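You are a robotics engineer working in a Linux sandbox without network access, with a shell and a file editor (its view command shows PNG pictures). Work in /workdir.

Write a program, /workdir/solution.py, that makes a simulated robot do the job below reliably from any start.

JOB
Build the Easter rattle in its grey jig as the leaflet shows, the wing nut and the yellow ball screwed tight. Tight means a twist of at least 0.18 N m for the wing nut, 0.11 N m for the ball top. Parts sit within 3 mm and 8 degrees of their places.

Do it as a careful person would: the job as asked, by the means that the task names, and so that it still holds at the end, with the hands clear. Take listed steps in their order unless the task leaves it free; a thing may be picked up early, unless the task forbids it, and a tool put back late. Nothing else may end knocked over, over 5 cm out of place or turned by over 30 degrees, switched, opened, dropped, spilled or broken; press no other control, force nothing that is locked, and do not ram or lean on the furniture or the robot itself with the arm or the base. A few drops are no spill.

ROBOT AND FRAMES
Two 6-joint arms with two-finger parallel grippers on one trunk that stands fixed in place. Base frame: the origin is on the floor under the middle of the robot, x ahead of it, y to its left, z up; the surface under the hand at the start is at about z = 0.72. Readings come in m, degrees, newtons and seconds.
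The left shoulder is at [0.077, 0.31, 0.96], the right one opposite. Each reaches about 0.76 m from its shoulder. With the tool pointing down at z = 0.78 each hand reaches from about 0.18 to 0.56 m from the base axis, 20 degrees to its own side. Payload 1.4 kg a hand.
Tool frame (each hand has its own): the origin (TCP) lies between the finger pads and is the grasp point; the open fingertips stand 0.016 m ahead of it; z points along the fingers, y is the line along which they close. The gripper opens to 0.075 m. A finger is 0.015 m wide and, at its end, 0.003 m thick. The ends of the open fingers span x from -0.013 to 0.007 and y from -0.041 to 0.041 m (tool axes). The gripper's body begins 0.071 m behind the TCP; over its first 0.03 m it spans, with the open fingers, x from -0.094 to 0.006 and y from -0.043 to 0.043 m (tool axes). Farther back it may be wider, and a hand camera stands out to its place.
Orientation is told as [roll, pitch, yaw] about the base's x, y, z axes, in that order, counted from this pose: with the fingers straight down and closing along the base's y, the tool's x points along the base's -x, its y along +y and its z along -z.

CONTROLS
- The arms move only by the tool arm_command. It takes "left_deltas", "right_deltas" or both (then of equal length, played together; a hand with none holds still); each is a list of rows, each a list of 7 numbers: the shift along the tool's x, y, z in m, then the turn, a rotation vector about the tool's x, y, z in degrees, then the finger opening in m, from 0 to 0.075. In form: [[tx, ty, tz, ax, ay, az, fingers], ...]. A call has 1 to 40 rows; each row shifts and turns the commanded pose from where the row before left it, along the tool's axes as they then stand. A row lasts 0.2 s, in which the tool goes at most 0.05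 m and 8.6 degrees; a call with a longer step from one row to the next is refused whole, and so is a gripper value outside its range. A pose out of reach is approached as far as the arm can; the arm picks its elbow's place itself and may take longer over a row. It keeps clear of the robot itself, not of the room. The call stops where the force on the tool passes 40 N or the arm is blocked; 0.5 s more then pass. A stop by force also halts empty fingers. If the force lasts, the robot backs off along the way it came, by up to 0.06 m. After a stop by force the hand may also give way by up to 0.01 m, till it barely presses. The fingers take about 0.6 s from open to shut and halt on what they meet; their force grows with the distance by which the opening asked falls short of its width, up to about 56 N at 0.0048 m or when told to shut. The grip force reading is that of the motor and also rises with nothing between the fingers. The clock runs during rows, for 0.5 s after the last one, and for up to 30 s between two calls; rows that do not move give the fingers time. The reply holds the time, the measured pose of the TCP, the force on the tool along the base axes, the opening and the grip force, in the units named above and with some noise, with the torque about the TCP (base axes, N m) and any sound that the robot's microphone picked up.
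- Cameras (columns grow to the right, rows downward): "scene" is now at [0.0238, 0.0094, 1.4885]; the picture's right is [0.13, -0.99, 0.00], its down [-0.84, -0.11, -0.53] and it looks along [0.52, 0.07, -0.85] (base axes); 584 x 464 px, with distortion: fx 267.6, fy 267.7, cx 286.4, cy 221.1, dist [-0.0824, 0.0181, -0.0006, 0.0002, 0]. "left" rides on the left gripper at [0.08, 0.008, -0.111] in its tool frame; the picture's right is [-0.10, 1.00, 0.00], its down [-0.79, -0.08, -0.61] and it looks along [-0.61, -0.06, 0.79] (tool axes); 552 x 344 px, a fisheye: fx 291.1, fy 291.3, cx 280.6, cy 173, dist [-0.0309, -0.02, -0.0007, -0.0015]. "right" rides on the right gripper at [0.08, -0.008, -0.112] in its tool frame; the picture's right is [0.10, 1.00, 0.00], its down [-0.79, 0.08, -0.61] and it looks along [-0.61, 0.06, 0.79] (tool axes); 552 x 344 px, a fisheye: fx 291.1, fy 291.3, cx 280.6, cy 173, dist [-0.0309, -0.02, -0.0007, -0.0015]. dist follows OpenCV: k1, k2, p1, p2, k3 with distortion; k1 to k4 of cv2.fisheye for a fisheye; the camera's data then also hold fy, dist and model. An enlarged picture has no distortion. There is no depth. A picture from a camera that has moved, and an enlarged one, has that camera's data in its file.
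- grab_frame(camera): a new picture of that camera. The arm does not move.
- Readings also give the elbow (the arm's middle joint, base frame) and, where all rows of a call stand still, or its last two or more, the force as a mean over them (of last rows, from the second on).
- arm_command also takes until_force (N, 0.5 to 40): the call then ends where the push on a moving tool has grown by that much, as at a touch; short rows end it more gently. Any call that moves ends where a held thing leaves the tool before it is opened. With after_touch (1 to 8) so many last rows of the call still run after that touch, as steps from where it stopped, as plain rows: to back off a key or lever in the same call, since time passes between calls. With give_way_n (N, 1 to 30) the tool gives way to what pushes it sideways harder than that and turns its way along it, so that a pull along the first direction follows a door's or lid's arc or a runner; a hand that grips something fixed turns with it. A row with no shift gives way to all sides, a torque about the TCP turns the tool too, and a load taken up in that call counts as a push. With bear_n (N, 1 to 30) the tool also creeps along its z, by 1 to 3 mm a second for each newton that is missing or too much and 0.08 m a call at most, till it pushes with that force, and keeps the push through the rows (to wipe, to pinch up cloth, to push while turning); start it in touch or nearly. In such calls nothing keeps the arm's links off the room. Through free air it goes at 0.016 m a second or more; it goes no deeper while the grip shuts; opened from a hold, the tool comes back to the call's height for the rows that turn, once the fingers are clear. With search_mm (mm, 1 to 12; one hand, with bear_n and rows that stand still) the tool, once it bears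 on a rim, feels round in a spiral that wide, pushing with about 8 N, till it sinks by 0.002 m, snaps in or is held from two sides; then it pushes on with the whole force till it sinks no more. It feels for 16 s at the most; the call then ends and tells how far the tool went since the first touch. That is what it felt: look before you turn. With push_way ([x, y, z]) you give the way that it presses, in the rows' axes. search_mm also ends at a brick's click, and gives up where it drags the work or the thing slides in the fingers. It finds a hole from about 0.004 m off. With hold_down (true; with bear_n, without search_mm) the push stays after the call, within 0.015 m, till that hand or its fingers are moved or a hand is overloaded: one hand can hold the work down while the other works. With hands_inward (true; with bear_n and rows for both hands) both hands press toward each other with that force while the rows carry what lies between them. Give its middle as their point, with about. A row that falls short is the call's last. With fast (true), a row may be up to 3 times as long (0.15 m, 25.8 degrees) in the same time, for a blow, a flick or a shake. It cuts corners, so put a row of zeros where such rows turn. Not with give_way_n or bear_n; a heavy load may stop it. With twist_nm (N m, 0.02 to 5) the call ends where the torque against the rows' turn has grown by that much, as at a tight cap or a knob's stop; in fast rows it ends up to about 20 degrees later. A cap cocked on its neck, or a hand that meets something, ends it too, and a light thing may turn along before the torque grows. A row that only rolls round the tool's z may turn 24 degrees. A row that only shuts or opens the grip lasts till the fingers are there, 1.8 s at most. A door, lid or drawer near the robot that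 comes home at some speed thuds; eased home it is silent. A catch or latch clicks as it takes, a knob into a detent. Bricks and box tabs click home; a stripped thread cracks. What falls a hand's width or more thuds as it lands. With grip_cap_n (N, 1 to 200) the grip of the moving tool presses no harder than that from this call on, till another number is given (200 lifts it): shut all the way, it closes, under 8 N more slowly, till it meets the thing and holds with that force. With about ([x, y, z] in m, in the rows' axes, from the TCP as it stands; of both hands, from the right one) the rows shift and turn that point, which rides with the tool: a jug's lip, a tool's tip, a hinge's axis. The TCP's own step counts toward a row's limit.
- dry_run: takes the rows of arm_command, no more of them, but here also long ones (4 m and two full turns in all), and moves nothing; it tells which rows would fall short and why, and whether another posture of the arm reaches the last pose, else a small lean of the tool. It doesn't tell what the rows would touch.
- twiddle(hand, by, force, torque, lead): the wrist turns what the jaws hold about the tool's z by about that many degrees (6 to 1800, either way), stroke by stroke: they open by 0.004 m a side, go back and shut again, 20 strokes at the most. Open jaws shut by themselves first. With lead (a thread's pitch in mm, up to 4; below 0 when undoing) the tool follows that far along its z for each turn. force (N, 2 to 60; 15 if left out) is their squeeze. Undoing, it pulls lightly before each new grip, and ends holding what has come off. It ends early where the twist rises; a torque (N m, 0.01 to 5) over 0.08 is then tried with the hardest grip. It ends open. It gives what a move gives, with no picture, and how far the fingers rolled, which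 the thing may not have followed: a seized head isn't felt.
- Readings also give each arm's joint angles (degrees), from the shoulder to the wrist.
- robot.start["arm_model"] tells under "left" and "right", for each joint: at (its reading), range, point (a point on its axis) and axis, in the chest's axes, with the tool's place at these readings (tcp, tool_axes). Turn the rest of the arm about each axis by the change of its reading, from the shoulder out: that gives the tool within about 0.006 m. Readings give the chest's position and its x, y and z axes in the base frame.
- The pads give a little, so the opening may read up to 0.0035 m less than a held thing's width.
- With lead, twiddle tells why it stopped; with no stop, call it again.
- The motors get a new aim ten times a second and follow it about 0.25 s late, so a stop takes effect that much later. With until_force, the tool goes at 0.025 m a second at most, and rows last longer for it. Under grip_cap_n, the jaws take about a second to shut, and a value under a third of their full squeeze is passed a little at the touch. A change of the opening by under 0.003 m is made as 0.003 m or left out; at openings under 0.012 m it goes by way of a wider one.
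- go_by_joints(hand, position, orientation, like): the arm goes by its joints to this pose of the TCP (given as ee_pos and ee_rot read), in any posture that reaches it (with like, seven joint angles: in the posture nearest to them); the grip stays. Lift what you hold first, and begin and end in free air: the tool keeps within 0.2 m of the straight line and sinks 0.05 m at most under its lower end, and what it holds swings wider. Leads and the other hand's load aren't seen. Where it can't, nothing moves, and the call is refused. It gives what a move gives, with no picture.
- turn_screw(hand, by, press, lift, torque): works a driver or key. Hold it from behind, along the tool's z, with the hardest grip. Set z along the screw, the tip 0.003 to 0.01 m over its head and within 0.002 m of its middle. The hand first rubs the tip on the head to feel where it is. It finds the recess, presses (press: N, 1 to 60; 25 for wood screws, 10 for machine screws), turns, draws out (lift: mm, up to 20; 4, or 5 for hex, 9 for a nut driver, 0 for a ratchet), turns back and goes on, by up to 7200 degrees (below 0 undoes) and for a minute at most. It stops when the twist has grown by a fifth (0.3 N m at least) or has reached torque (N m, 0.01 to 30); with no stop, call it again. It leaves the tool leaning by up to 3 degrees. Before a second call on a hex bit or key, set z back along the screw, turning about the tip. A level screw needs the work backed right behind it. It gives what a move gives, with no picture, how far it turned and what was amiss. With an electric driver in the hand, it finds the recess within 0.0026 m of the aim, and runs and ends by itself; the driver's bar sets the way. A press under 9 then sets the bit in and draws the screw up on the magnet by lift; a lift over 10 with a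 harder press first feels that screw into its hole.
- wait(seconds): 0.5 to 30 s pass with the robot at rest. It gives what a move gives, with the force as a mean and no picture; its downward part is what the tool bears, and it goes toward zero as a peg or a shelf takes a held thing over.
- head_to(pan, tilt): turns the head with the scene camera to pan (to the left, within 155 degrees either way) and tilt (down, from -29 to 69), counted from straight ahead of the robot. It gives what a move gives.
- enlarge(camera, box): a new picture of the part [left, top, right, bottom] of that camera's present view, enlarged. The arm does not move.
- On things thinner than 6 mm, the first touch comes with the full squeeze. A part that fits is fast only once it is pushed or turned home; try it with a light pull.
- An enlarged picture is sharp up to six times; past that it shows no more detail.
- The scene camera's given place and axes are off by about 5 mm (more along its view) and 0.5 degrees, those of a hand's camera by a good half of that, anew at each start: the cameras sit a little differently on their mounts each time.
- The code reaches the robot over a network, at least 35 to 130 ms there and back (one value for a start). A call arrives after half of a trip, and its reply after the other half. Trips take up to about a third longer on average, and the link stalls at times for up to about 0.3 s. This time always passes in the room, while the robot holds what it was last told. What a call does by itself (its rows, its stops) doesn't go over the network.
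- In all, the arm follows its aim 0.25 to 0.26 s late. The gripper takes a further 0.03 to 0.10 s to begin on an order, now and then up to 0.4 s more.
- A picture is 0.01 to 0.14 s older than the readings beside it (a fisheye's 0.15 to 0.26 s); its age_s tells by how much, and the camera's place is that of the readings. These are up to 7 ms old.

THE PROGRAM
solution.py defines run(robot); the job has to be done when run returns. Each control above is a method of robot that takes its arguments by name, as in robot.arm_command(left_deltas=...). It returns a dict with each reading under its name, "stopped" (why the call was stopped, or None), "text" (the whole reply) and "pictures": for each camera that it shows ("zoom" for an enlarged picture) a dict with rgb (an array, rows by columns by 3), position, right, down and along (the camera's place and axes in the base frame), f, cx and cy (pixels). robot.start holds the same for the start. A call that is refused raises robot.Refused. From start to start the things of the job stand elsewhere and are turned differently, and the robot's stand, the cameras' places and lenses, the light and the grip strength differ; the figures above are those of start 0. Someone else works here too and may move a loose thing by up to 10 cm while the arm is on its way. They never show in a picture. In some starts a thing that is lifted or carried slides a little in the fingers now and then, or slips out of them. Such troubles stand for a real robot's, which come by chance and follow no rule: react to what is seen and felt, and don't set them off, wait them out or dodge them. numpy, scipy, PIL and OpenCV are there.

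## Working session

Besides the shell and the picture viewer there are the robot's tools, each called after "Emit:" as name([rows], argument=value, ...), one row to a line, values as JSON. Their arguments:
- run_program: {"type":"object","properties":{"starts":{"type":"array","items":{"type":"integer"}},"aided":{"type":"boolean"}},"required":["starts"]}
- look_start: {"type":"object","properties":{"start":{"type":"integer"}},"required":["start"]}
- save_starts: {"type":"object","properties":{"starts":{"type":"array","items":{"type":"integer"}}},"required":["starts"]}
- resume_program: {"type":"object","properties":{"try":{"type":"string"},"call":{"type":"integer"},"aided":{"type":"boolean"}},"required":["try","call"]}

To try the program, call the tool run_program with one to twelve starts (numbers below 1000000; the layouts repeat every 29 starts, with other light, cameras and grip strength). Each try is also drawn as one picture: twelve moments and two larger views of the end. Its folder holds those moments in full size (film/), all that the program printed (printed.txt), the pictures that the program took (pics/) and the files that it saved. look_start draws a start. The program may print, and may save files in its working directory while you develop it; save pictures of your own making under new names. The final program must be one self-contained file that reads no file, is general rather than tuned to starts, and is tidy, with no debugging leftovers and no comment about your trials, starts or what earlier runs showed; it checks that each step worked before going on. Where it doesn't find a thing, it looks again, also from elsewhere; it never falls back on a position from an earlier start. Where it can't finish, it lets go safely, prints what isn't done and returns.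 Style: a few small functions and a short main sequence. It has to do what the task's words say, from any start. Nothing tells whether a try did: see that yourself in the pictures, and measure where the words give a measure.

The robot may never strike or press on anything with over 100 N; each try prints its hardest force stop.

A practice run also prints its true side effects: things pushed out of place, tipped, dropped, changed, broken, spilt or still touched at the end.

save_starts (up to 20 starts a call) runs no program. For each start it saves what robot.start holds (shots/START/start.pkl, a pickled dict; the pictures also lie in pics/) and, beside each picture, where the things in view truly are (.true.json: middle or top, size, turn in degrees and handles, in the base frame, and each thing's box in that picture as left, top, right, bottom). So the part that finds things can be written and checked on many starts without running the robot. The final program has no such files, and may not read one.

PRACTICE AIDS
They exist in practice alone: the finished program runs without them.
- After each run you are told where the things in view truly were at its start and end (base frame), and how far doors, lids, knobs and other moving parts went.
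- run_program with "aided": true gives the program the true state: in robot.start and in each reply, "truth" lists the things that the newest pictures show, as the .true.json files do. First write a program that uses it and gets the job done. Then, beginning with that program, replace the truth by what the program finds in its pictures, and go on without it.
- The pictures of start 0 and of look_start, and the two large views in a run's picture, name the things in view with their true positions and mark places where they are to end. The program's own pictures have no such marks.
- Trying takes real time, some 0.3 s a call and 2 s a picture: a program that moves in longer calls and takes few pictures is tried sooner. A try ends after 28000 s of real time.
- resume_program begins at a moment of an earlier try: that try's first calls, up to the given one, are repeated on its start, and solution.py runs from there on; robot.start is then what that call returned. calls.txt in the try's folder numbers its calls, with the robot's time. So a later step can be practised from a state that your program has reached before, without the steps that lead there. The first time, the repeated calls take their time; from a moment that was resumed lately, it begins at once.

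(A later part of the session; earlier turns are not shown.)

View /tmp/m.png

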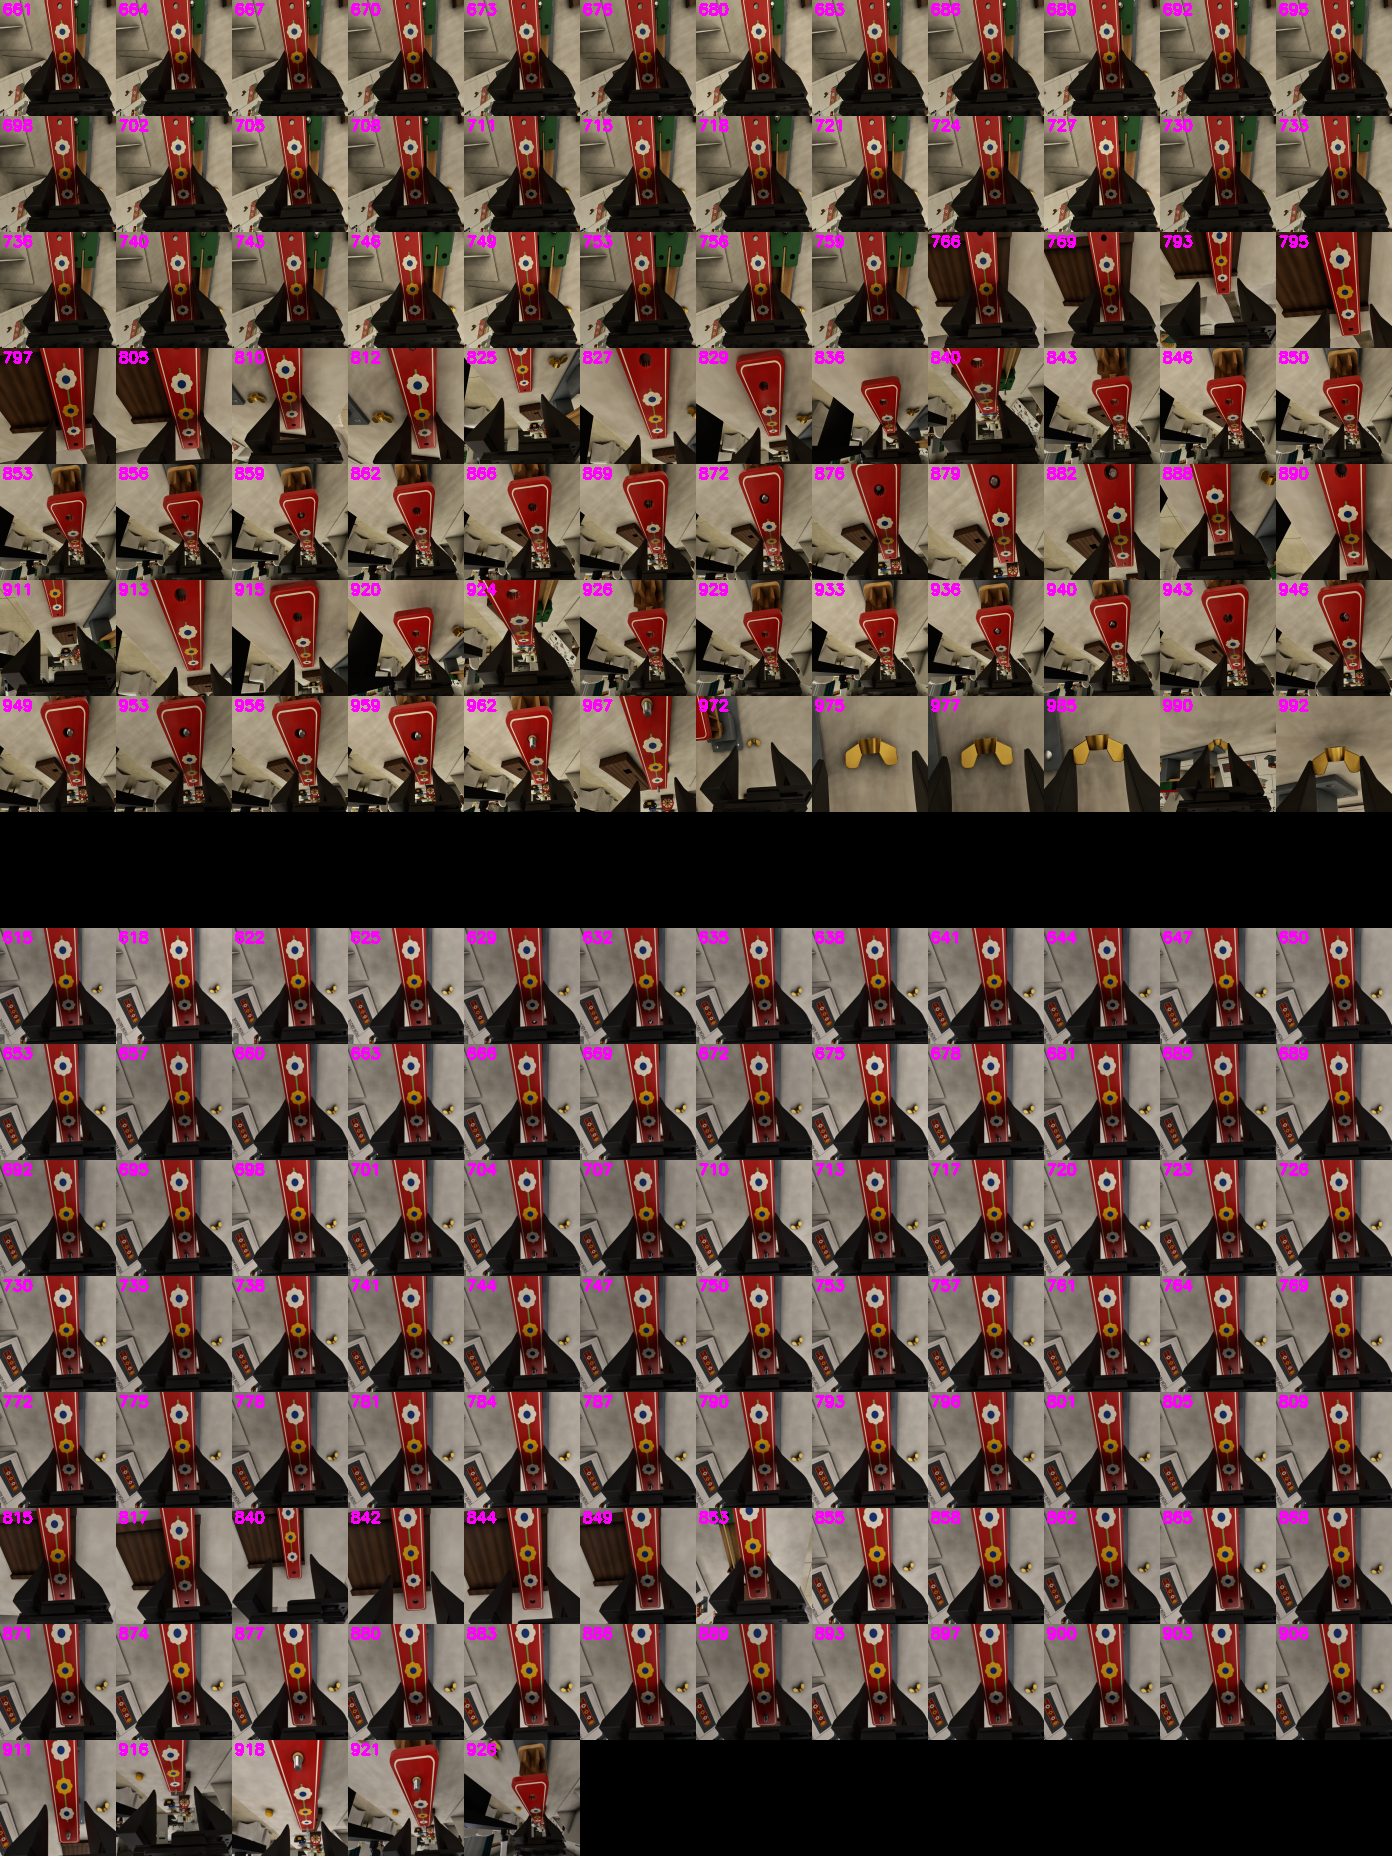

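```bash
cd /workdir; cmp solution.py dev/final_v053.py && echo same; diff -rq src src_v053; wc -l solution.py; du -sh /workdir; ls runs | tail -15; grep -nE "open\(|truth|pickle|imwrite|print\(" solution.py
```

```text
same
1783 solution.py
1.7G	/workdir
052_start857
052_start889
052_start924
054_start1010
054_start1040
054_start1072
054_start1093
054_start1104
054_start1138
054_start1170
054_start1202
054_start1235
054_start1269
054_start1280
054_start1317
1724:        print(f'The {name} is tight at {felt:.2f} N m.')
1780:            print('Trouble:', trouble)
1783:    print('Not done: ' + ', '.join(ORDER[len(shop.done):]) if shop.due else 'The rattle is built.')
```

```bash
cd /workdir; cat src/e_task.py
```

```text
# ---------------------------------------------------------------- the table

ORDER = ('handle', 'plain', 'cog', 'block', 'reed', 'painted', 'nut', 'ball')
SEATS = dict(  # what a part sits on, where (mm), from how high it is threaded on (mm), and its step of symmetry
    handle=('jig', (0, 0, 8.3), 38, 90), plain=('handle', (0, 0, 72), 54, 360), cog=('handle', (0, 0, 80.4), 45, 90),
    block=('plain', (0, 0, 8), 47, 360), reed=('block', (80.1, 0, 0), 26, 180), painted=('block', (0, 0, 25.5), 21, 360),
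    nut=('plain', (164, 0, 41.5), 13, 15), ball=('handle', (0, 0, 114.4), 12, 15))
BESIDE = dict(handle=['jig'], plain=['jig', 'handle'], cog=['plain', 'handle'], block=['plain'], reed=['plain', 'block', 'cog'],
              painted=['plain', 'block', 'cog', 'handle'], nut=['block', 'painted', 'plain'], ball=['cog', 'painted', 'handle'])
PEEK = dict(painted=0.055)  # from so far aside the hand's camera sees the jig past the part
ON_REST = dict(painted=0.014, plain=0.007)  # about how high the cheeks lie at first
UNEVEN = dict(plain=(3, 2), painted=(0.7, 0.2), nut=(0.5, 6))  # how far a part may be from lying flat: mm, degrees
IN_RACK = dict(handle=pose([-0.06, 0.02, 0.006]), reed=pose([0.035, 0.03, 0.021]))
DETOUR = dict(handle=12, reed=9, nut=4)  # the cost from which on a part goes by way of the table; else 6
HANDOVER = 7  # the cost of passing a part from hand to hand
TIGHT = dict(nut=0.25, ball=0.19)  # N m: well over the 0.18 and 0.11 that count as tight
SNUG = 0.07  # N m: from here on a part is turned in small steps
THREAD = dict(nut=0.006, ball=0.004)  # how far above its seat a part meets its thread
PITCH = 0.001
LOOK_ALIKE = dict(cog=45, painted=180)  # turned by so many degrees, a part looks the same but for its holes
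MOST_STEPS, MOST_MISHAPS = 60, 8
MOST_LEAD = np.array([0.004, 0.004, 0, 0.025, 0.025, 0.025])  # of the aim over a part's place, in m and radians


def around(points, margin):
    """The corners of boxes round points."""
    return (np.reshape(points, (-1, 1, 3)) + margin * np.array(list(itertools.product((-1, 1), repeat=3)))).reshape(-1, 3)


def helix(radius, height):
    """Points that circle down from a height and end in the middle."""
    share = np.linspace(1, 0, 30)[:, None]
    return np.c_[np.tile(circle(radius, n=10), (3, 1)) * np.minimum(4 * share, 1), height * share]


def is_flat(part):
    """Whether a part lies so flat that the fingertips have to touch what it lies on."""
    return part.name in ('nut', 'reed') and abs(part.T[2, 2]) < 0.9


def drifts(body, handled):
    """How far a body moves between two looks as a rule; and, for the part being handled, by a slip or a push."""
    if body.name in ('jig', 'fingers'):
        return [0]
    roll = doubt(0, (0, 0, 14 * (body.name == 'nut')))
    if body.arm:
        pivot = adjoint(inv(body.local @ body.middle) @ pose(PAD))
        return [doubt(0.05, 0.2), pivot @ doubt((4, 0.5, 4), (2, 7, 2)) @ pivot.T + roll][:1 + handled]
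    tilt = 0.2 * (body.name in ('handle', *TIGHT))
    return [level_doubt(body.T, (0.3, 0.3, 0), (tilt, tilt, 0.03 / body.shape.length)),
            level_doubt(body.T, (6, 6, 2), (2, 2, 6)) + roll][:1 + handled]


class Workshop:
    """The robot with what it knows of the table."""

    def __init__(self, robot):
        self.robot, self.belief = robot, Belief()
        self.arms = {side: Arm(robot, name, self.belief) for name, side in SIDES.items()}
        self.head = Body(None, camera_pose(robot.start['pictures']['scene']))
        self.head.lens = robot.start['pictures']['scene']
        self.belief.enrol(self.head, doubt((5, 5, 8), 0.5))
        self.pan = robot.start['head pan, tilt'][0]
        self.things, self.done, self.tried = {}, [], {name: [] for name in ORDER}
        self.brought = set()  # the parts that have been held over their seats

    @property
    def due(self):
        """The part in work; None when all are done."""
        return next(iter(ORDER[len(self.done):]), None)

    def put(self, name, T, mm, degrees, arm=None, like=None):
        """Believe a thing to be at T, give or take so much along and about the room's axes."""
        body = self.things.setdefault(name, Body(SHAPES[name], T, name=name))
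        self.belief.place(body, T, level_doubt(T, mm, degrees), arm, self.things.get(like))
        return body

    def ground(self, *without, fitted=()):
        """The table without some things, and with the parts that are going to be fitted."""
        frame = self.things['jig'].T if 'jig' in self.things else pose([0.6, 0, TABLE], rz(self.pan - 90))
        bodies = [b for b in self.things.values() if b.name not in without and not b.arm]
        return Ground(frame, bodies + [Body(SHAPES[n], self.place_of(n)) for n in fitted])

    def park(self):
        for arm in self.arms.values():
            arm.park(self.pan, self.ground())

    def head_view(self, area, columns, rows):
        """The head camera's view of a rectangle on the table, from several enlarged pictures."""
        steps = np.array([(area[3] - area[2]) / columns, (area[1] - area[2]) / rows])
        tiles = [area[2] + (oblong(0, 1, 0, 1) + at) @ steps for at in np.ndindex(columns, rows)]
        return View([enlarged(self.robot, 'scene', self.head, around(tile, 0.015)) for tile in tiles], self.head)

    def guesses(self, view, name, area):
        """The poses that a thing's colour suggests: (likelihood, pose, what it lies on, mask of its colour)."""
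        shape, ground, long = SHAPES[name], self.ground(), SHAPES[name].size > 0.1
        for k, attitude in enumerate(ATTITUDES.get(name, [UPRIGHT])):
            if k < 2:
                mask = coloured(view, 'plain' if name == 'painted' and k else name, area, self.things.values())
            turns = rz(np.arange(0, 360, 6 if long else 15)) @ attitude
            for T in candidates(view, name, turns, TABLE + ON_REST.get(name, 0), mask)[:4 if k else 6]:
                if not self.tried.get(name):
                    yield 0.65 if k else 1, T, 'table', mask
                    continue
                beds = [ground.bed(view, shape, T, lift, tip * long) for lift, tip in ((0, 0), (0, 0.2), (0.04, 0.2), (0.12, 0))]
                for T in {tuple(T[2].round(3)): T for T in beds}.values():
                    flat = abs(T[2] - resting(shape, attitude, np.zeros(2))[2]).max() < 0.001
                    yield 0.85 if k else 1, T, 'table' if flat else 'things', mask
        if name in IN_RACK and 'rack' in self.things:
            for R in rz([0, 180]):
                yield 2 if self.tried[name] else 3, self.things['rack'].T @ pose(R=R) @ IN_RACK[name], 'rack', mask

    def search(self, view, name, area):
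        """Look for a thing all over an area. Tells whether it was found; the more attempts at it, the surer it must be."""
        shape, fits = SHAPES[name], [(0,)]
        for likelihood, T, bed, mask in self.guesses(view, name, area):
            aside, height, tilt = dict(table=(3, *UNEVEN.get(name, (0, 0))), things=(3, 3, 3), rack=(0.8, 0.3, 1.2))[bed]
            S = level_doubt(T, (aside, aside, height), (tilt, tilt, 1 + 0.3 / shape.size))
            S += doubt((10, 1, 1), (12, 4, 1)) if name == 'plain' else doubt(0.5, 0.1)
            edges, d, _ = locate(view, Body(shape, T), S, self.things.values())
            body = Body(shape, T).moved(d)
            score = likelihood * max(coverage(view, body, mask), 0) ** 0.5 * max(edges, 0) ** 2
            fits.append((score, [body.T], (2 * aside, 2 * aside, height), (tilt, tilt, 2), bed))
        score, *best = max(fits, key=lambda fit: fit[0])
        trace('search', name, score / 10, best[0][0][2, :3] if score else '')
        return score > min(0.12 + 0.02 * len(self.tried.get(name, ())), 0.24) and self.try_poses(view, name, *best)

    def try_poses(self, view, name, poses, mm, degrees, like=None):
        """Look for a thing near some poses. Tells whether it was found."""
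        known = [body for body in self.things.values() if body.name != name]
        match = lambda T: locate(view, Body(SHAPES[name], T), level_doubt(T, mm, degrees) + doubt(0.3, 0.3), known)[0]
        body = self.put(name, max(poses, key=match) if len(poses) > 1 else poses[0], mm, degrees, like=like)
        return self.belief.measure(view, body, known) or not self.things.pop(name)

    def search_rest(self, view):
        """The painted cheek lies on one half of the rest, and the cheeks hide most of it."""
        cheek = self.things['painted'].centre
        ways = [resting(SHAPES['rest'], rz(yaw(cheek)), apply(cheek, [0, y, 0])) for y in (-0.045, 0.045)]
        self.try_poses(view, 'rest', ways, (2, 2, 0), (0, 0, 1), 'painted')

    def survey(self):
        """Find the jig and everything that lies loose, with the arms out of the way."""
        self.park()
        if 'jig' not in self.things:
            area = apply(pose([0.55, 0, TABLE], rz(self.pan - 90)), np.c_[oblong(-0.35, 0.35, -0.2, 0.2), np.zeros(4)])
            if not self.search(self.head_view(area, 2, 1), 'jig', area):
                raise Trouble('the jig was not found')
        area = apply(self.things['jig'].T, WORK_AREA)
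        view = self.head_view(area, 4, 2)
        absent = self.check_jig(view)
        self.check_table(view)
        tossed = 'plain' not in self.things and not self.tried['plain']
        for name in ('painted', 'block', 'ball', 'rack', 'plain', 'rest', 'cog', 'handle', 'reed', 'nut'):
            if name not in self.things:
                self.search(view, name, area)
            if name == 'plain' and 'painted' in self.things and 'rest' not in self.things:
                self.search_rest(view)
        if tossed and 'plain' in self.things:
            T = self.ground('plain').bed(view, SHAPES['plain'], self.things['plain'].T, 0, 0)
            self.try_poses(view, 'plain', [T], (6, 6, 3), 2)
        self.take_back(absent)
        return view

    def viewpoint(self, patches, weights):
        """Choose (arm, tool pose, which patches show) for a hand camera to see most of the table's weighted patches."""
        count, ground, options = 3000, self.ground(), []
        targets = patches[RANDOM.choice(len(patches), count, p=weights / weights.sum())]
        R = rz(RANDOM.uniform(0, 360, count)) @ rx(RANDOM.uniform(130, 180, count)) @ rz(RANDOM.uniform(0, 360, count))
        cameras = pose(targets + R @ [0, 0.06, -0.29], R)
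        for side, arm in self.arms.items():
            tools = cameras @ inv(arm.camera.local)
            for k in np.flatnonzero((strain(side, tools) < 5) & (ground.room(tools, arm.riders(), 2) > 0.03))[:100]:
                x, y, z = apply(inv(cameras[k]), patches).T
                shows = (abs(x) < 0.55 * z) & (y > -0.55 * z) & (y < 0.05 * z) & (z < 0.42)
                shows[shows] = ~hidden(cameras[k, :3, 3], patches[shows], self.things.values())
                options.append((weights @ shows, arm, tools[k], shows))
        return max(options, key=lambda option: option[0])[1:] if options else None

    def scout(self, name, near=None):
        """Look for a part with the hands' cameras: near a place, or else first where the head does not see."""
        jig = self.things['jig'].T
        patches = apply(jig, np.mgrid[-0.4:0.5:0.02, -0.22:0.16:0.02, :1].reshape(3, -1).T)
        patches = patches[~hidden(jig[:3, 3] + [0, 0, 10], patches, self.things.values())]
        if near is None:
            weights = 1 + 20. * hidden(self.head.T[:3, 3], patches, self.things.values())
        else:
            weights = np.exp(-norm(patches - near, axis=1) / 0.03)
        for _ in range(8 if near is None else 1):
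            choice = name not in self.things and self.viewpoint(patches, weights)
            if not choice:
                break
            arm, tool, shows = choice
            self.arms[-arm.side].park(self.pan, self.ground())
            arm.opening = 0.075
            arm.travel(tool, self.ground())
            view = self.look_round(arm)
            if shows.any():
                self.search(view, name, around(patches[shows], 0.015))
            weights[shows] *= 0.01

    def check_jig(self, view):
        """See whether the part in work sits on the rattle. Gives the parts built in before that do not show."""
        self.belief.measure(view, self.things['jig'], self.things.values())
        seen = {name: self.belief.measure(view, self.on_seat(name), self.things.values()) for name in self.done}
        if 'block' in seen:
            seen['reed'] = seen['block'] and not self.slot_is_empty(view)
        absent = [name for name in seen if seen[name] is False]
        name = self.due
        if name in self.brought and (name not in self.things or self.offset(name)[1] < 0.02):
            self.things.pop(name, None)
            if name not in absent:
                rise = THREAD.get(name, 0) / 2
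                self.try_poses(view, name, up(rise) @ self.seats(name)[:12], (1, 1, 700 * rise), (0, 0, 3), 'jig')
        return absent

    def slot_is_empty(self, view):
        """Whether nothing lighter than the green block shows in its slot. By its edges, the slot looks like the reed."""
        top = np.array([[(x, y, 25.5) for y in np.arange(-5, 5, 0.5)] for x in range(124, 141)]) / 1000
        pixels = np.float32(view.pixels(apply(self.things['block'].T, top)))
        red, green, _ = max(cv2.remap(view.rgb, pixels, None, cv2.INTER_LINEAR).mean(0), key=sum)
        return red < 0.82 * green

    def take_back(self, absent):
        """Count the last parts as not done if they do not show, unless the part in work may lie over them."""
        part = self.things.get(self.due)
        if not self.due or part and part.centre[2, 3] < TABLE + 0.07:
            while self.done and self.done[-1] in absent:
                del self.things[self.done.pop()]

    def check_table(self, view):
        """Forget the loose things that do not show where they should."""
        for name, body in list(self.things.items()):
            others = [b for b in self.things.values() if b is not body]
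            if name not in ('jig', *self.done) and len(outline(view, body, others)[0]) > 0.5 * len(outline(view, body, [])[0]):
                if not self.belief.measure(view, body, others, [level_doubt(body.T, (2, 2, 0), (0, 0, 1))]):
                    trace('lost', name)
                    del self.things[name]

    def measure(self, view, names, bodies, handled):
        """Measure things in a picture. Tells for each whether it shows; None if it is hidden."""
        named = {body.name: body for body in bodies}
        return {n: self.belief.measure(view, named[n], bodies, drifts(named[n], n == handled)) for n in dict.fromkeys(names)}

    def check_holes(self, view, part, bodies):
        """Believe a part to be turned to its look-alike, if a near view fits that better."""
        twin, others = part.moved(np.radians([0] * 5 + [LOOK_ALIKE[part.name]])), [b for b in bodies if b is not part]
        now, turned = (locate(view, body, doubt(0.3, 0.3), others)[0] for body in (part, twin))
< truncated lines 250-381 >
...e jaws can open round a part of that width (mm)."""
        extra = 12 if self.ground(name).admits(tool[None], np.array([width]), 12)[0] else 7
        return min(width + extra, 75) / 1000

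    def pick(self, arm, name, k):
        """Take a part by a grasp. Tells whether it did; it does not where a near look speaks against the grasp."""
        part, grasp, width = self.things[name], grasps(name)[0][k], grasps(name)[1][k]
        self.tried[name].append(k)
        self.arms[-arm.side].park(self.pan, self.ground())
        arm.opening = min(width / 1000 + 0.024, 0.075)
        arm.travel(arm.above(up(0.04) @ part.T @ grasp, np.array([[0, 0, -0.08]])), self.ground())
        self.look_round(arm, name)
        beside = ['fingers', 'rack'] if name == 'reed' and self.in_rack(part) else ['fingers']
        for height in (0.035, 0.015, 0.001):
            tool, leeway = part.T @ grasp, up(self.sunk(part) + 0.002 + 0.003 * is_flat(part))
            room = self.ground(name).room(leeway @ tool, *hand_points(width + 6))
            if room < 0 or slack(arm.side, tool) < 0 or norm(tool - arm.tool) > 0.7:
                return False
            arm.opening = self.opening(name, leeway @ tool, width)
            arm.go(up(height) @ tool, max(height / 2, 0.005))
            if height > 0.01 and not self.look(arm, name, beside):
                return self.seek(name)
        arm.settle(tool)
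        if is_flat(part):
            arm.send([up(lowest(part.T, part.shape) - lowest(arm.tool, fingers(width)) - 0.002) @ arm.aim])
        opening, makeshift = arm.opening, grasps(name)[2][k] >= MAKESHIFT
        arm.set_jaws(0)
        if arm.width < 0.001 or abs(arm.width * 1000 - width) > 5 and not makeshift:
            arm.relax()
            arm.set_jaws(opening)
            return self.seek(name)
        arm.source, arm.grasp, arm.held = part.T, k, self.put(name, part.T, 1.2, 1.5, arm, name)
        arm.go(up(0.035) @ arm.tool, 0.006)
        if not makeshift:
            self.watch(arm)
        SAVE(self, 'picked')
        return True

    def seek(self, name):
        """Look for a part that is not where it was."""
        self.scout(name, self.things.pop(name).centre[:3, 3])

    def watch(self, arm, beside=()):
        if arm.width < 0.001 or not self.look(arm, arm.held.name, beside, bool(beside)):
            raise Trouble(f'the {arm.held.name} does not show in the hand')

    def balance(self, arm):
        """Press the reed on the table and grip it anew, till nothing pushes it sideways and it stands on its edge."""
        arm.follow([up(-0.004) @ arm.tool])
        for opening in (0.007, 0, 0.007, 0):
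            arm.set_jaws(opening)

    def release(self, arm):
        part, arm.held = arm.held, None
        self.put(part.name, part.T, 1.2, 1.5, like=part.name)
        arm.set_jaws(self.opening(part.name, up(0.002) @ arm.tool, round(arm.width * 1000) + 1))
        arm.go(up(0.03) @ arm.tool, 0.008)

    def set_down(self, arm, spot):
        """Set the held part down on the table."""
        part = arm.held
        goal = lambda height: up(height) @ spot @ inv(part.local)
        if slack(arm.side, goal(0)) < -4.5:
            raise Trouble(f'there is no spot within reach for the {part.name}')
        arm.travel(goal(0.025), self.ground())
        self.look_round(arm)
        arm.go(goal(0.01))
        seen = self.look(arm, part.name, with_head=True)
        arm.go(goal(0.001), 0.004)
        arm.settle(goal(0), 0.002)
        if norm((goal(0) - arm.tool)[:3, 3]) > 0.035:
            raise Trouble(f'the {part.name} has not come down on its spot')
        if part.name == 'reed':
            self.balance(arm)
        else:
            arm.relax()
        self.release(arm)
        R, tilt = (rz(yaw(part.T)), 0) if spot[2, 2] > 0.5 else (spot[:3, :3], 3)
        if spot is not arm.source:
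            T = resting(part.shape, R, part.centre[:3, 3], lowest(spot, part.shape))
            self.put(part.name, T, (2.5, 2.5, 0), (tilt, tilt, 3), like='jig')
        if not seen:
            self.seek(part.name)

    def thread_on(self, arm, seat):
        """Lower the held part to its seat, looking and correcting on the way; where it catches, wiggle it."""
        part, name = arm.held, arm.held.name
        entry, floor = SEATS[name][2] / 1000, THREAD.get(name, 0)
        seat = seat @ grasps(name)[0][arm.grasp] @ part.local
        goal = lambda height: up(height) @ self.nearest_seat(name, seat) @ inv(part.local)
        peek = pose(-PEEK.get(name, 0) * self.things['jig'].T[:3, 1])
        arm.travel(arm.above(peek @ goal(entry), arm.riders()), self.ground())
        self.look_round(arm)
        arm.go(goal(entry + 0.012))
        self.watch(arm, BESIDE[name])
        height, lead, waited = entry + 0.006, np.zeros(6), 0
        arm.go(goal(height), 0.005)
        for _ in range(60):
            self.watch(arm, BESIDE[name])
            _, aside, error = self.offset(name)
            above, path = -error[2], np.zeros((1, 3))
            caught = above > height + 0.0055
            trace('thread', name, above, aside, height, waited, -error, lead, TRUTH(name))
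            if self.in_place(name) and (caught or above < floor + 0.001):
                return
            if aside > 0.025 or slack(arm.side, goal(height)) < -5:
                break
            error[3:] -= error[3:].clip(-0.001 / part.shape.size, 0.001 / part.shape.size)
            lead[:2] *= 0.7 if height < entry else 1
            lead = (lead + 0.6 * error).clip(-MOST_LEAD, MOST_LEAD)
            if caught and waited >= 5:
                height, lead, waited = min(above + 0.008, entry + 0.006), 0 * lead, 0
            elif caught:
                height, waited = max(height - 0.001, above - 0.01), waited + 1
                path = helix(0.002 + 0.0007 * waited, above - height + 0.001)
            elif aside < 0.001 or waited >= 3 or height < entry:
                height, waited = min(height - 0.002, above - 0.004), 0
            else:
                waited += 1
            middle = pose(part.centre[:3, 3])
            arm.follow(pose(path) @ middle @ untwist(lead) @ inv(middle) @ goal(height))
        raise Trouble(f'the {name} does not go into its place')

    def hand_over(self, giver, spot, k):
        """Hold a part out for the other hand, which takes it by a grasp."""
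        part, taker = giver.held, self.arms[-giver.side]
        grasp, width, _ = (column[k] for column in grasps(part.name))
        giver.travel(spot @ inv(part.local), self.ground())
        taker.opening = min(width / 1000 + 0.024, 0.075)
        taker.travel(part.T @ grasp @ up(-STAND_OFF), self.ground())
        self.look_round(taker)
        for back in (0.04, 0.025):
            taker.go(part.T @ grasp @ up(-back), 0.01)
            self.look(taker, part.name, ['fingers'])
        taker.go(part.T @ grasp, 0.005)
        taker.settle(part.T @ grasp)
        taker.set_jaws(0)
        if abs(taker.width * 1000 - width) < min(4, width - 1):
            self.put(part.name, part.T, 2, 2.5, taker, part.name)
            taker.held, taker.grasp, taker.source, giver.held = part, k, giver.source, None
        free = taker if giver.held else giver
        free.set_jaws(free.width + 0.02)
        free.go(free.tool @ up(-STAND_OFF), 0.01)
        free.park(self.pan, self.ground())
        if giver.held:
            raise Trouble(f'the {part.name} was not handed over')
        self.unload(taker, True)

    def fit(self, arm, seat):
        name = arm.held.name
        self.brought.add(name)
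        self.thread_on(arm, seat)
        arm.relax()
        self.release(arm)
        self.inspect(arm, name)

    def unload(self, arm, due):
        """Put what an arm holds in its place, on a free spot, or else back where it was."""
        finish = self.plan(arm.held.name, due)[2] or functools.partial(self.set_down, spot=arm.source)
        finish(arm)

    # ------------------------------------------------------------ screwing

    def plan_strokes(self, name):
        """Choose (arm, grasp, the part's first and last yaw) for the strokes that screw a part on."""
        tools, widths, costs = grasps(name)
        among = (widths > 20) & (costs < 1) & (tools[:, 2, 2] < -0.5) & (tools[:, 2] @ np.r_[PAD, 1] < 0.0115)
        ground, place, options = self.ground(name), self.seats(name)[0][:3, 3], []
        for side, first, span in itertools.product(self.arms, range(0, 360, 5), (120, 100)):
            poses = pose(place, rz(np.linspace(first, first - span, 5)))
            cost = grasp_costs(side, name, [poses[1], up(0.03) @ poses[1], *poses], ground, among)
            options.append((cost.min() - span / 3, self.arms[side], tools[cost.argmin()], first, first - span))
        cost, *best = cheapest(options)
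        if not np.isfinite(cost):
            raise Trouble(f'no grasp turns the {name}')
        return best

    def inspect(self, arm, name):
        """Measure a part that is on the jig. Gives its height above its seat."""
        if not self.look(arm, name, BESIDE[name], True):
            raise Trouble(f'the {name} does not show in its place')
        trace('inspect', name, *self.offset(name), TRUTH(name))
        return -self.offset(name)[2][2]

    def on_stud(self, name, height, angle, degrees=8):
        T = pose(self.seats(name)[0][:3, 3] + [0, 0, np.clip(height, 0, THREAD[name] + 0.0005)], rz(angle))
        self.put(name, T, (0.5, 0.5, 0.6), (1, 1, degrees), like=SEATS[name][0])

    def stroke(self, arm, name, turn, bit):
        """Turn the gripped part clockwise by so many degrees, bit by bit. Gives how far it went and the last twist felt.

        The stroke ends early where the part is tight, or where the nut's wing tips begin to slip off the pads.
        """
        axis, grip = pose(self.things[name].T[:3, 3]), arm.tool
        at = lambda angle: up(-0.0035) @ axis @ pose(R=rz(-angle)) @ inv(axis) @ grip
        angle, width, felt = 0, arm.width, SNUG * (bit < 10)
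        while felt < TIGHT[name] and angle < turn:
            step = np.interp(felt, [0.05, SNUG, TIGHT[name]], [min(bit, turn - angle + 0.5), 2.5, 0.9])
            arm.follow([at(a) for a in np.linspace(angle, angle + step, int(step / 8) + 2)[1:]])
            if felt > 0.12 and width > 0.02 and arm.width < width - 0.001:
                break
            angle, felt = angle + step, arm.torque
            if felt > TIGHT[name] - 0.03:
                felt = arm.mean_torque()
            trace('  piece', round(angle), round(-yaw(arm.tool @ inv(grip))), felt / 10, TRUTH(name)) if felt > 0.06 else 0
        return -yaw(arm.tool @ inv(grip)), felt

    def screw(self, name):
        """Turn a part on its stud, stroke by stroke, until it is tight. The nut is gripped by its wing tips or its hub."""
        part = self.things[name]
        arm, grasp, first, last = self.plan_strokes(name)
        tool = lambda angle: pose(part.T[:3, 3], rz(angle)) @ up(-0.0025) @ grasp
        self.arms[-arm.side].park(self.pan, self.ground())
        self.on_stud(name, -self.offset(name)[2][2], yaw(part.T))
        arm.opening, ready, left, felt = 0.05, first - 25, THREAD[name], 0
        arm.travel(arm.above(tool(ready), arm.riders()), self.ground())
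        self.look_round(arm)
        arm.go(up(0.02) @ tool(ready))
        self.on_stud(name, self.inspect(arm, name), yaw(part.T))
        arm.go(tool(ready))
        for _ in range(60):
            height = self.inspect(arm, name)
            grips = yaw(part.T) + np.array([0, 188 - first + last])
            angle = first - min((first - grips) % 180) if name == 'nut' else ready
            SAVE(self, 'stroke', side=arm.side)
            arm.go(tool(angle))
            arm.settle(tool(angle), 0.002)
            arm.set_jaws(0)
            bit = 2 if felt > SNUG else 6 if min(left, height) < 0.002 else 30
            turned, felt = self.stroke(arm, name, angle - last, bit) if arm.width > 0.009 else (0, 0)
            left = min(left, height) - turned / 360 * PITCH
            self.on_stud(name, height - turned / 360 * PITCH, yaw(part.T) - turned, 8 if turned else 40)
            arm.set_jaws(0.05)
            if felt >= TIGHT[name]:
                break
            arm.follow([tool(a) for a in np.linspace(angle - turned, ready, 13)])
        arm.go(up(0.03) @ arm.tool, 0.008)
        if felt < TIGHT[name] or height > 0.002:
            raise Trouble(f'the {name} does not get tight on its seat')
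        print(f'The {name} is tight at {felt:.2f} N m.')

    # ------------------------------------------------------------ the job

    def step(self):
        """Do the next thing that brings the rattle on."""
        if self.due not in self.things:
            self.survey()
            for missing in ORDER:
                self.scout(missing)
        name = self.due
        if name not in self.things:
            raise Trouble(f'the {name} was not found')
        if self.in_place(name):
            if name in TIGHT:
                self.screw(name)
            self.on_seat(name)
            return self.done.append(name)
        for part in itertools.chain(self.hemmed_in(), [name], self.in_the_way(name)):
            side, k, finish = self.plan(part, part == name)
            if finish:
                return self.pick(self.arms[side], part, k) and finish(self.arms[side])
        del self.things[name]
        raise Trouble(f'no grasp reaches the {name}')

    def recover(self):
        """Empty the hands and look at the table anew."""
        for arm in self.arms.values():
            if arm.held and arm.width > 0.001:
                self.unload(arm, False)
            elif arm.held:
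                del self.things[arm.held.name]
                arm.held = None
            elif arm.opening == 0:
                arm.set_jaws(arm.width + 0.012)
        self.survey()

    def let_go(self):
        """Open the hands and take them clear of the work."""
        for arm in self.arms.values():
            with contextlib.suppress(Trouble, self.robot.Refused):
                arm.set_jaws(max(arm.opening, arm.width + 0.012 * (arm.opening == 0)))
                arm.park(self.pan, self.ground())


def run(robot):
    shop, mishaps, troubled = Workshop(robot), 0, False
    for _ in range(MOST_STEPS):
        try:
            if troubled or not shop.due:
                troubled = False
                shop.recover()
            if not shop.due or mishaps >= MOST_MISHAPS:
                break
            shop.step()
            SAVE(shop, 'step')
        except (Trouble, robot.Refused) as trouble:
            print('Trouble:', trouble)
            trace('== TROUBLE', trouble)
            troubled, mishaps = True, mishaps + 1
    shop.let_go()
    print('Not done: ' + ', '.join(ORDER[len(shop.done):]) if shop.due else 'The rattle is built.')


def SAVE(*a, **k):
    pass


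def trace(*a):
    pass


def TRUTH(name):
    pass


def NOTE(*a):
    pass
```

```bash
cd /workdir; sed -n 245,385p src/e_task.py
```

```text
    def check_holes(self, view, part, bodies):
        """Believe a part to be turned to its look-alike, if a near view fits that better."""
        twin, others = part.moved(np.radians([0] * 5 + [LOOK_ALIKE[part.name]])), [b for b in bodies if b is not part]
        now, turned = (locate(view, body, doubt(0.3, 0.3), others)[0] for body in (part, twin))
        if turned > now + 0.025 and not part.arm:
            self.put(part.name, twin.T, 0.5, 0.5, like=part.name)

    def look(self, arm, name, beside=(), with_head=False):
        """Measure a part and things beside it with the hand's camera, and with the head's too if asked.

        Tells whether the part may be where it is believed to be. The hand sees the reed edge on and cannot tell
        whether it has shifted: that is left to the head, or to the rack in which the reed stands.
        """
        part, bodies = self.things[name], [*self.things.values(), arm.jaws]
        view, edge_on = arm.view(around(apply(part.T, part.shape.corners), 0.015)), part.arm and name == 'reed'
        handled = None if edge_on or 'rack' in beside else name
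        seen = [self.measure(view, [name, *beside] if part.arm else [*beside, name], bodies, handled)[name]]
        if name in LOOK_ALIKE and 'fingers' in beside:
            self.check_holes(view, part, bodies)
        if with_head or edge_on:
            view = View([enlarged(self.robot, 'scene', self.head, around(part.centre[:3, 3], 0.09))], self.head)
            handled = name if edge_on or not seen[0] else None
            seen.append(self.measure(view, ['jig', *beside, name], bodies + arm.blinds, handled)[name])
        return any(seen) or False not in seen

    def look_round(self, arm, handled=None):
        """A wide look, to learn the arm's errors from what shows best."""
        view = arm.view(apply(arm.camera.T, around([0, 0, 0.2], 0.08)))
        jig, built = self.things['jig'], [self.things[n] for n in self.done]
        bodies = [Body(PALM, arm.tool), *self.things.values(), arm.jaws]
        showing = {b: len(outline(view, b, [o for o in bodies if o is not b])[0]) for b in bodies[1:]}
        showing[jig] += sum(showing.pop(b) for b in built)
        for body in sorted(showing, key=lambda b: (not b.arm, -showing[b])):
            if body is jig and showing[jig] > 100 and not self.belief.measure(view, jig, bodies, fixed=built):
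                arm.distrust(20)
                self.belief.measure(view, jig, bodies, fixed=built)
            elif body is not jig and showing[body] > 40:
                self.belief.measure(view, body, bodies, drifts(body, body.name == handled))
        return view

    def place_of(self, name):
        """Where the jig or a part of the rattle is, or is going to be."""
        return self.things[name].T if name in ('jig', *self.done) else self.seats(name)[0]

    def seats(self, name):
        """All poses at which a part is in its place."""
        base, offset, _, step = SEATS[name]
        T = self.place_of(base) @ pose(np.array(offset) / 1000)
        if name in ('plain', 'painted'):
            T[:2, 3] = apply(self.place_of('handle'), [0, 0, 0.09])[:2]
        return pose(T[:3, 3], rz(yaw(self.things['jig'].T if name == 'plain' else T) + np.arange(0, 360, step)))

    def nearest_seat(self, name, T):
        return min(self.seats(name), key=lambda seat: norm(seat[:3, :3] - T[:3, :3]))

    def offset(self, name):
        """How far a part is above and beside its seat at worst, and the shift and turn that take it there."""
        T, corners = self.things[name].T, SHAPES[name].corners
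        seat = self.nearest_seat(name, T)
        if name in TIGHT:
            seat[:3, :3], corners = rz(yaw(T)), corners[corners[:, 2] < 0.001]
        off = apply(seat, corners) - apply(T, corners)
        return -off[:, 2].min(), norm(off[:, :2], axis=1).max(), np.r_[off.mean(0), rotvec(seat[:3, :3] @ T[:3, :3].T)]

    def in_place(self, name):
        above, aside, _ = self.offset(name)
        return above < THREAD.get(name, 0.001) + 0.0035 and aside < 0.0055

    def on_seat(self, name):
        """Believe a part to lie level at the height of its seat."""
        T, shape = self.things[name].T, SHAPES[name]
        seat = self.nearest_seat(name, T)
        if self.offset(name)[1] < 0.0035:
            seat = resting(shape, rz(yaw(T)), apply(T, shape.middle), seat[2, 3])
        return self.put(name, seat, (0.8, 0.8, 0.1), (0.1, 0.1, 0.07 / shape.length), like='jig')

    # ------------------------------------------------------------ moving parts

    def sunk(self, part):
        """How far a part seems to lie under the table top on which the jig stands."""
        return max(-lowest(inv(self.things['jig'].T) @ part.T, part.shape), 0)

    def in_rack(self, part):
        """Whether a part stands in its slot of the rack."""
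        rack = self.things.get('rack')
        return rack and norm((abs(inv(rack.T) @ part.T) - abs(IN_RACK[part.name]))[:3, 3]) < 0.005

    def fetching(self, name, ground):
        """For each arm, the cost of each grasp for lifting a part from where it lies; those tried before cost more."""
        part, (tools, _, costs) = self.things[name], grasps(name)
        if part.arm:
            return {part.arm.side: np.where(np.arange(len(costs)) == part.arm.grasp, 0, np.inf)}
        T = up(self.sunk(part) + 0.002 * is_flat(part)) @ part.T
        costs = costs + sum(np.exp(-4 * norm(tools - tools[k], axis=(1, 2)) ** 2) for k in self.tried[name][1:])
        return {side: costs + grasp_costs(side, name, [T, up(0.04) @ T], ground) for side in self.arms}

    def hemmed_in(self):
        """Later parts that the growing rattle would put out of reach."""
        for k, name in enumerate(ORDER):
            if k > len(self.done) and name in self.things:
                now, then = (np.concatenate(list(self.fetching(name, ground).values()))
                             for ground in (self.ground(name), self.ground(*ORDER[:k + 1], fitted=ORDER[:k])))
                if then.min() > MAKESHIFT and np.exp(-then).sum() < np.exp(-now).sum() / 2:
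                    yield name

    def in_the_way(self, name):
        """Later parts without which there would be a way for a part."""
        for other in filter(self.things.get, ORDER[len(self.done) + 1:]):
            body = self.things.pop(other)
            finish, self.things[other] = self.plan(name, True)[2], body
            if finish:
                yield other

    def plan(self, name, due):
        """Choose (side, grasp, what the arm does with the part): fit it if it is due, set it down or hand it over."""
        part, earlier, own, jig = self.things[name], ORDER[:ORDER.index(name)], grasps(name)[2], self.things['jig'].T
        fetch, seats, entry = self.fetching(name, self.ground(name)), self.seats(name), up(SEATS[name][2] / 1000 + 0.006)
        ground, sure = self.ground(name, *earlier, fitted=earlier), own < MAKESHIFT
        at_seat = {s: np.array([grasp_costs(s, name, [G, entry @ G], ground, sure) for G in seats]) for s in self.arms}
        deliver, ways = {s: own + at_seat[s].min(0) for s in self.arms}, [(np.inf, 0, 0, None)]
        for side in fetch if due else ():
            cost = fetch[side] + at_seat[side]
            n, k = np.unravel_index(cost.argmin(), cost.shape)
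            ways.append((cost[n, k], side, k, functools.partial(self.fit, seat=seats[n])))
        ground = self.ground(name, fitted=earlier)
        if cheapest(ways)[0] > DETOUR.get(name, 6):
            *way, spot = best_stopover(part, jig, ground, fetch, deliver)
            ways.append((*way, functools.partial(self.set_down, spot=spot)))
        if cheapest(ways)[0] > 2 * HANDOVER and due and not part.arm and part.shape.size > 0.1:
            onward = {s: np.minimum(deliver[s], laying(s, part, jig, ground) + HANDOVER) for s in deliver}
            *way, spot, second = best_handover(name, jig, fetch, onward)
            ways.append((*way, functools.partial(self.hand_over, spot=spot, k=second)))
        return cheapest(ways)[1:]

    def opening(self, name, tool, width):
        """How wide the jaws can open round a part of that width (mm)."""
        extra = 12 if self.ground(name).admits(tool[None], np.array([width]), 12)[0] else 7
        return min(width + extra, 75) / 1000

    def pick(self, arm, name, k):
```

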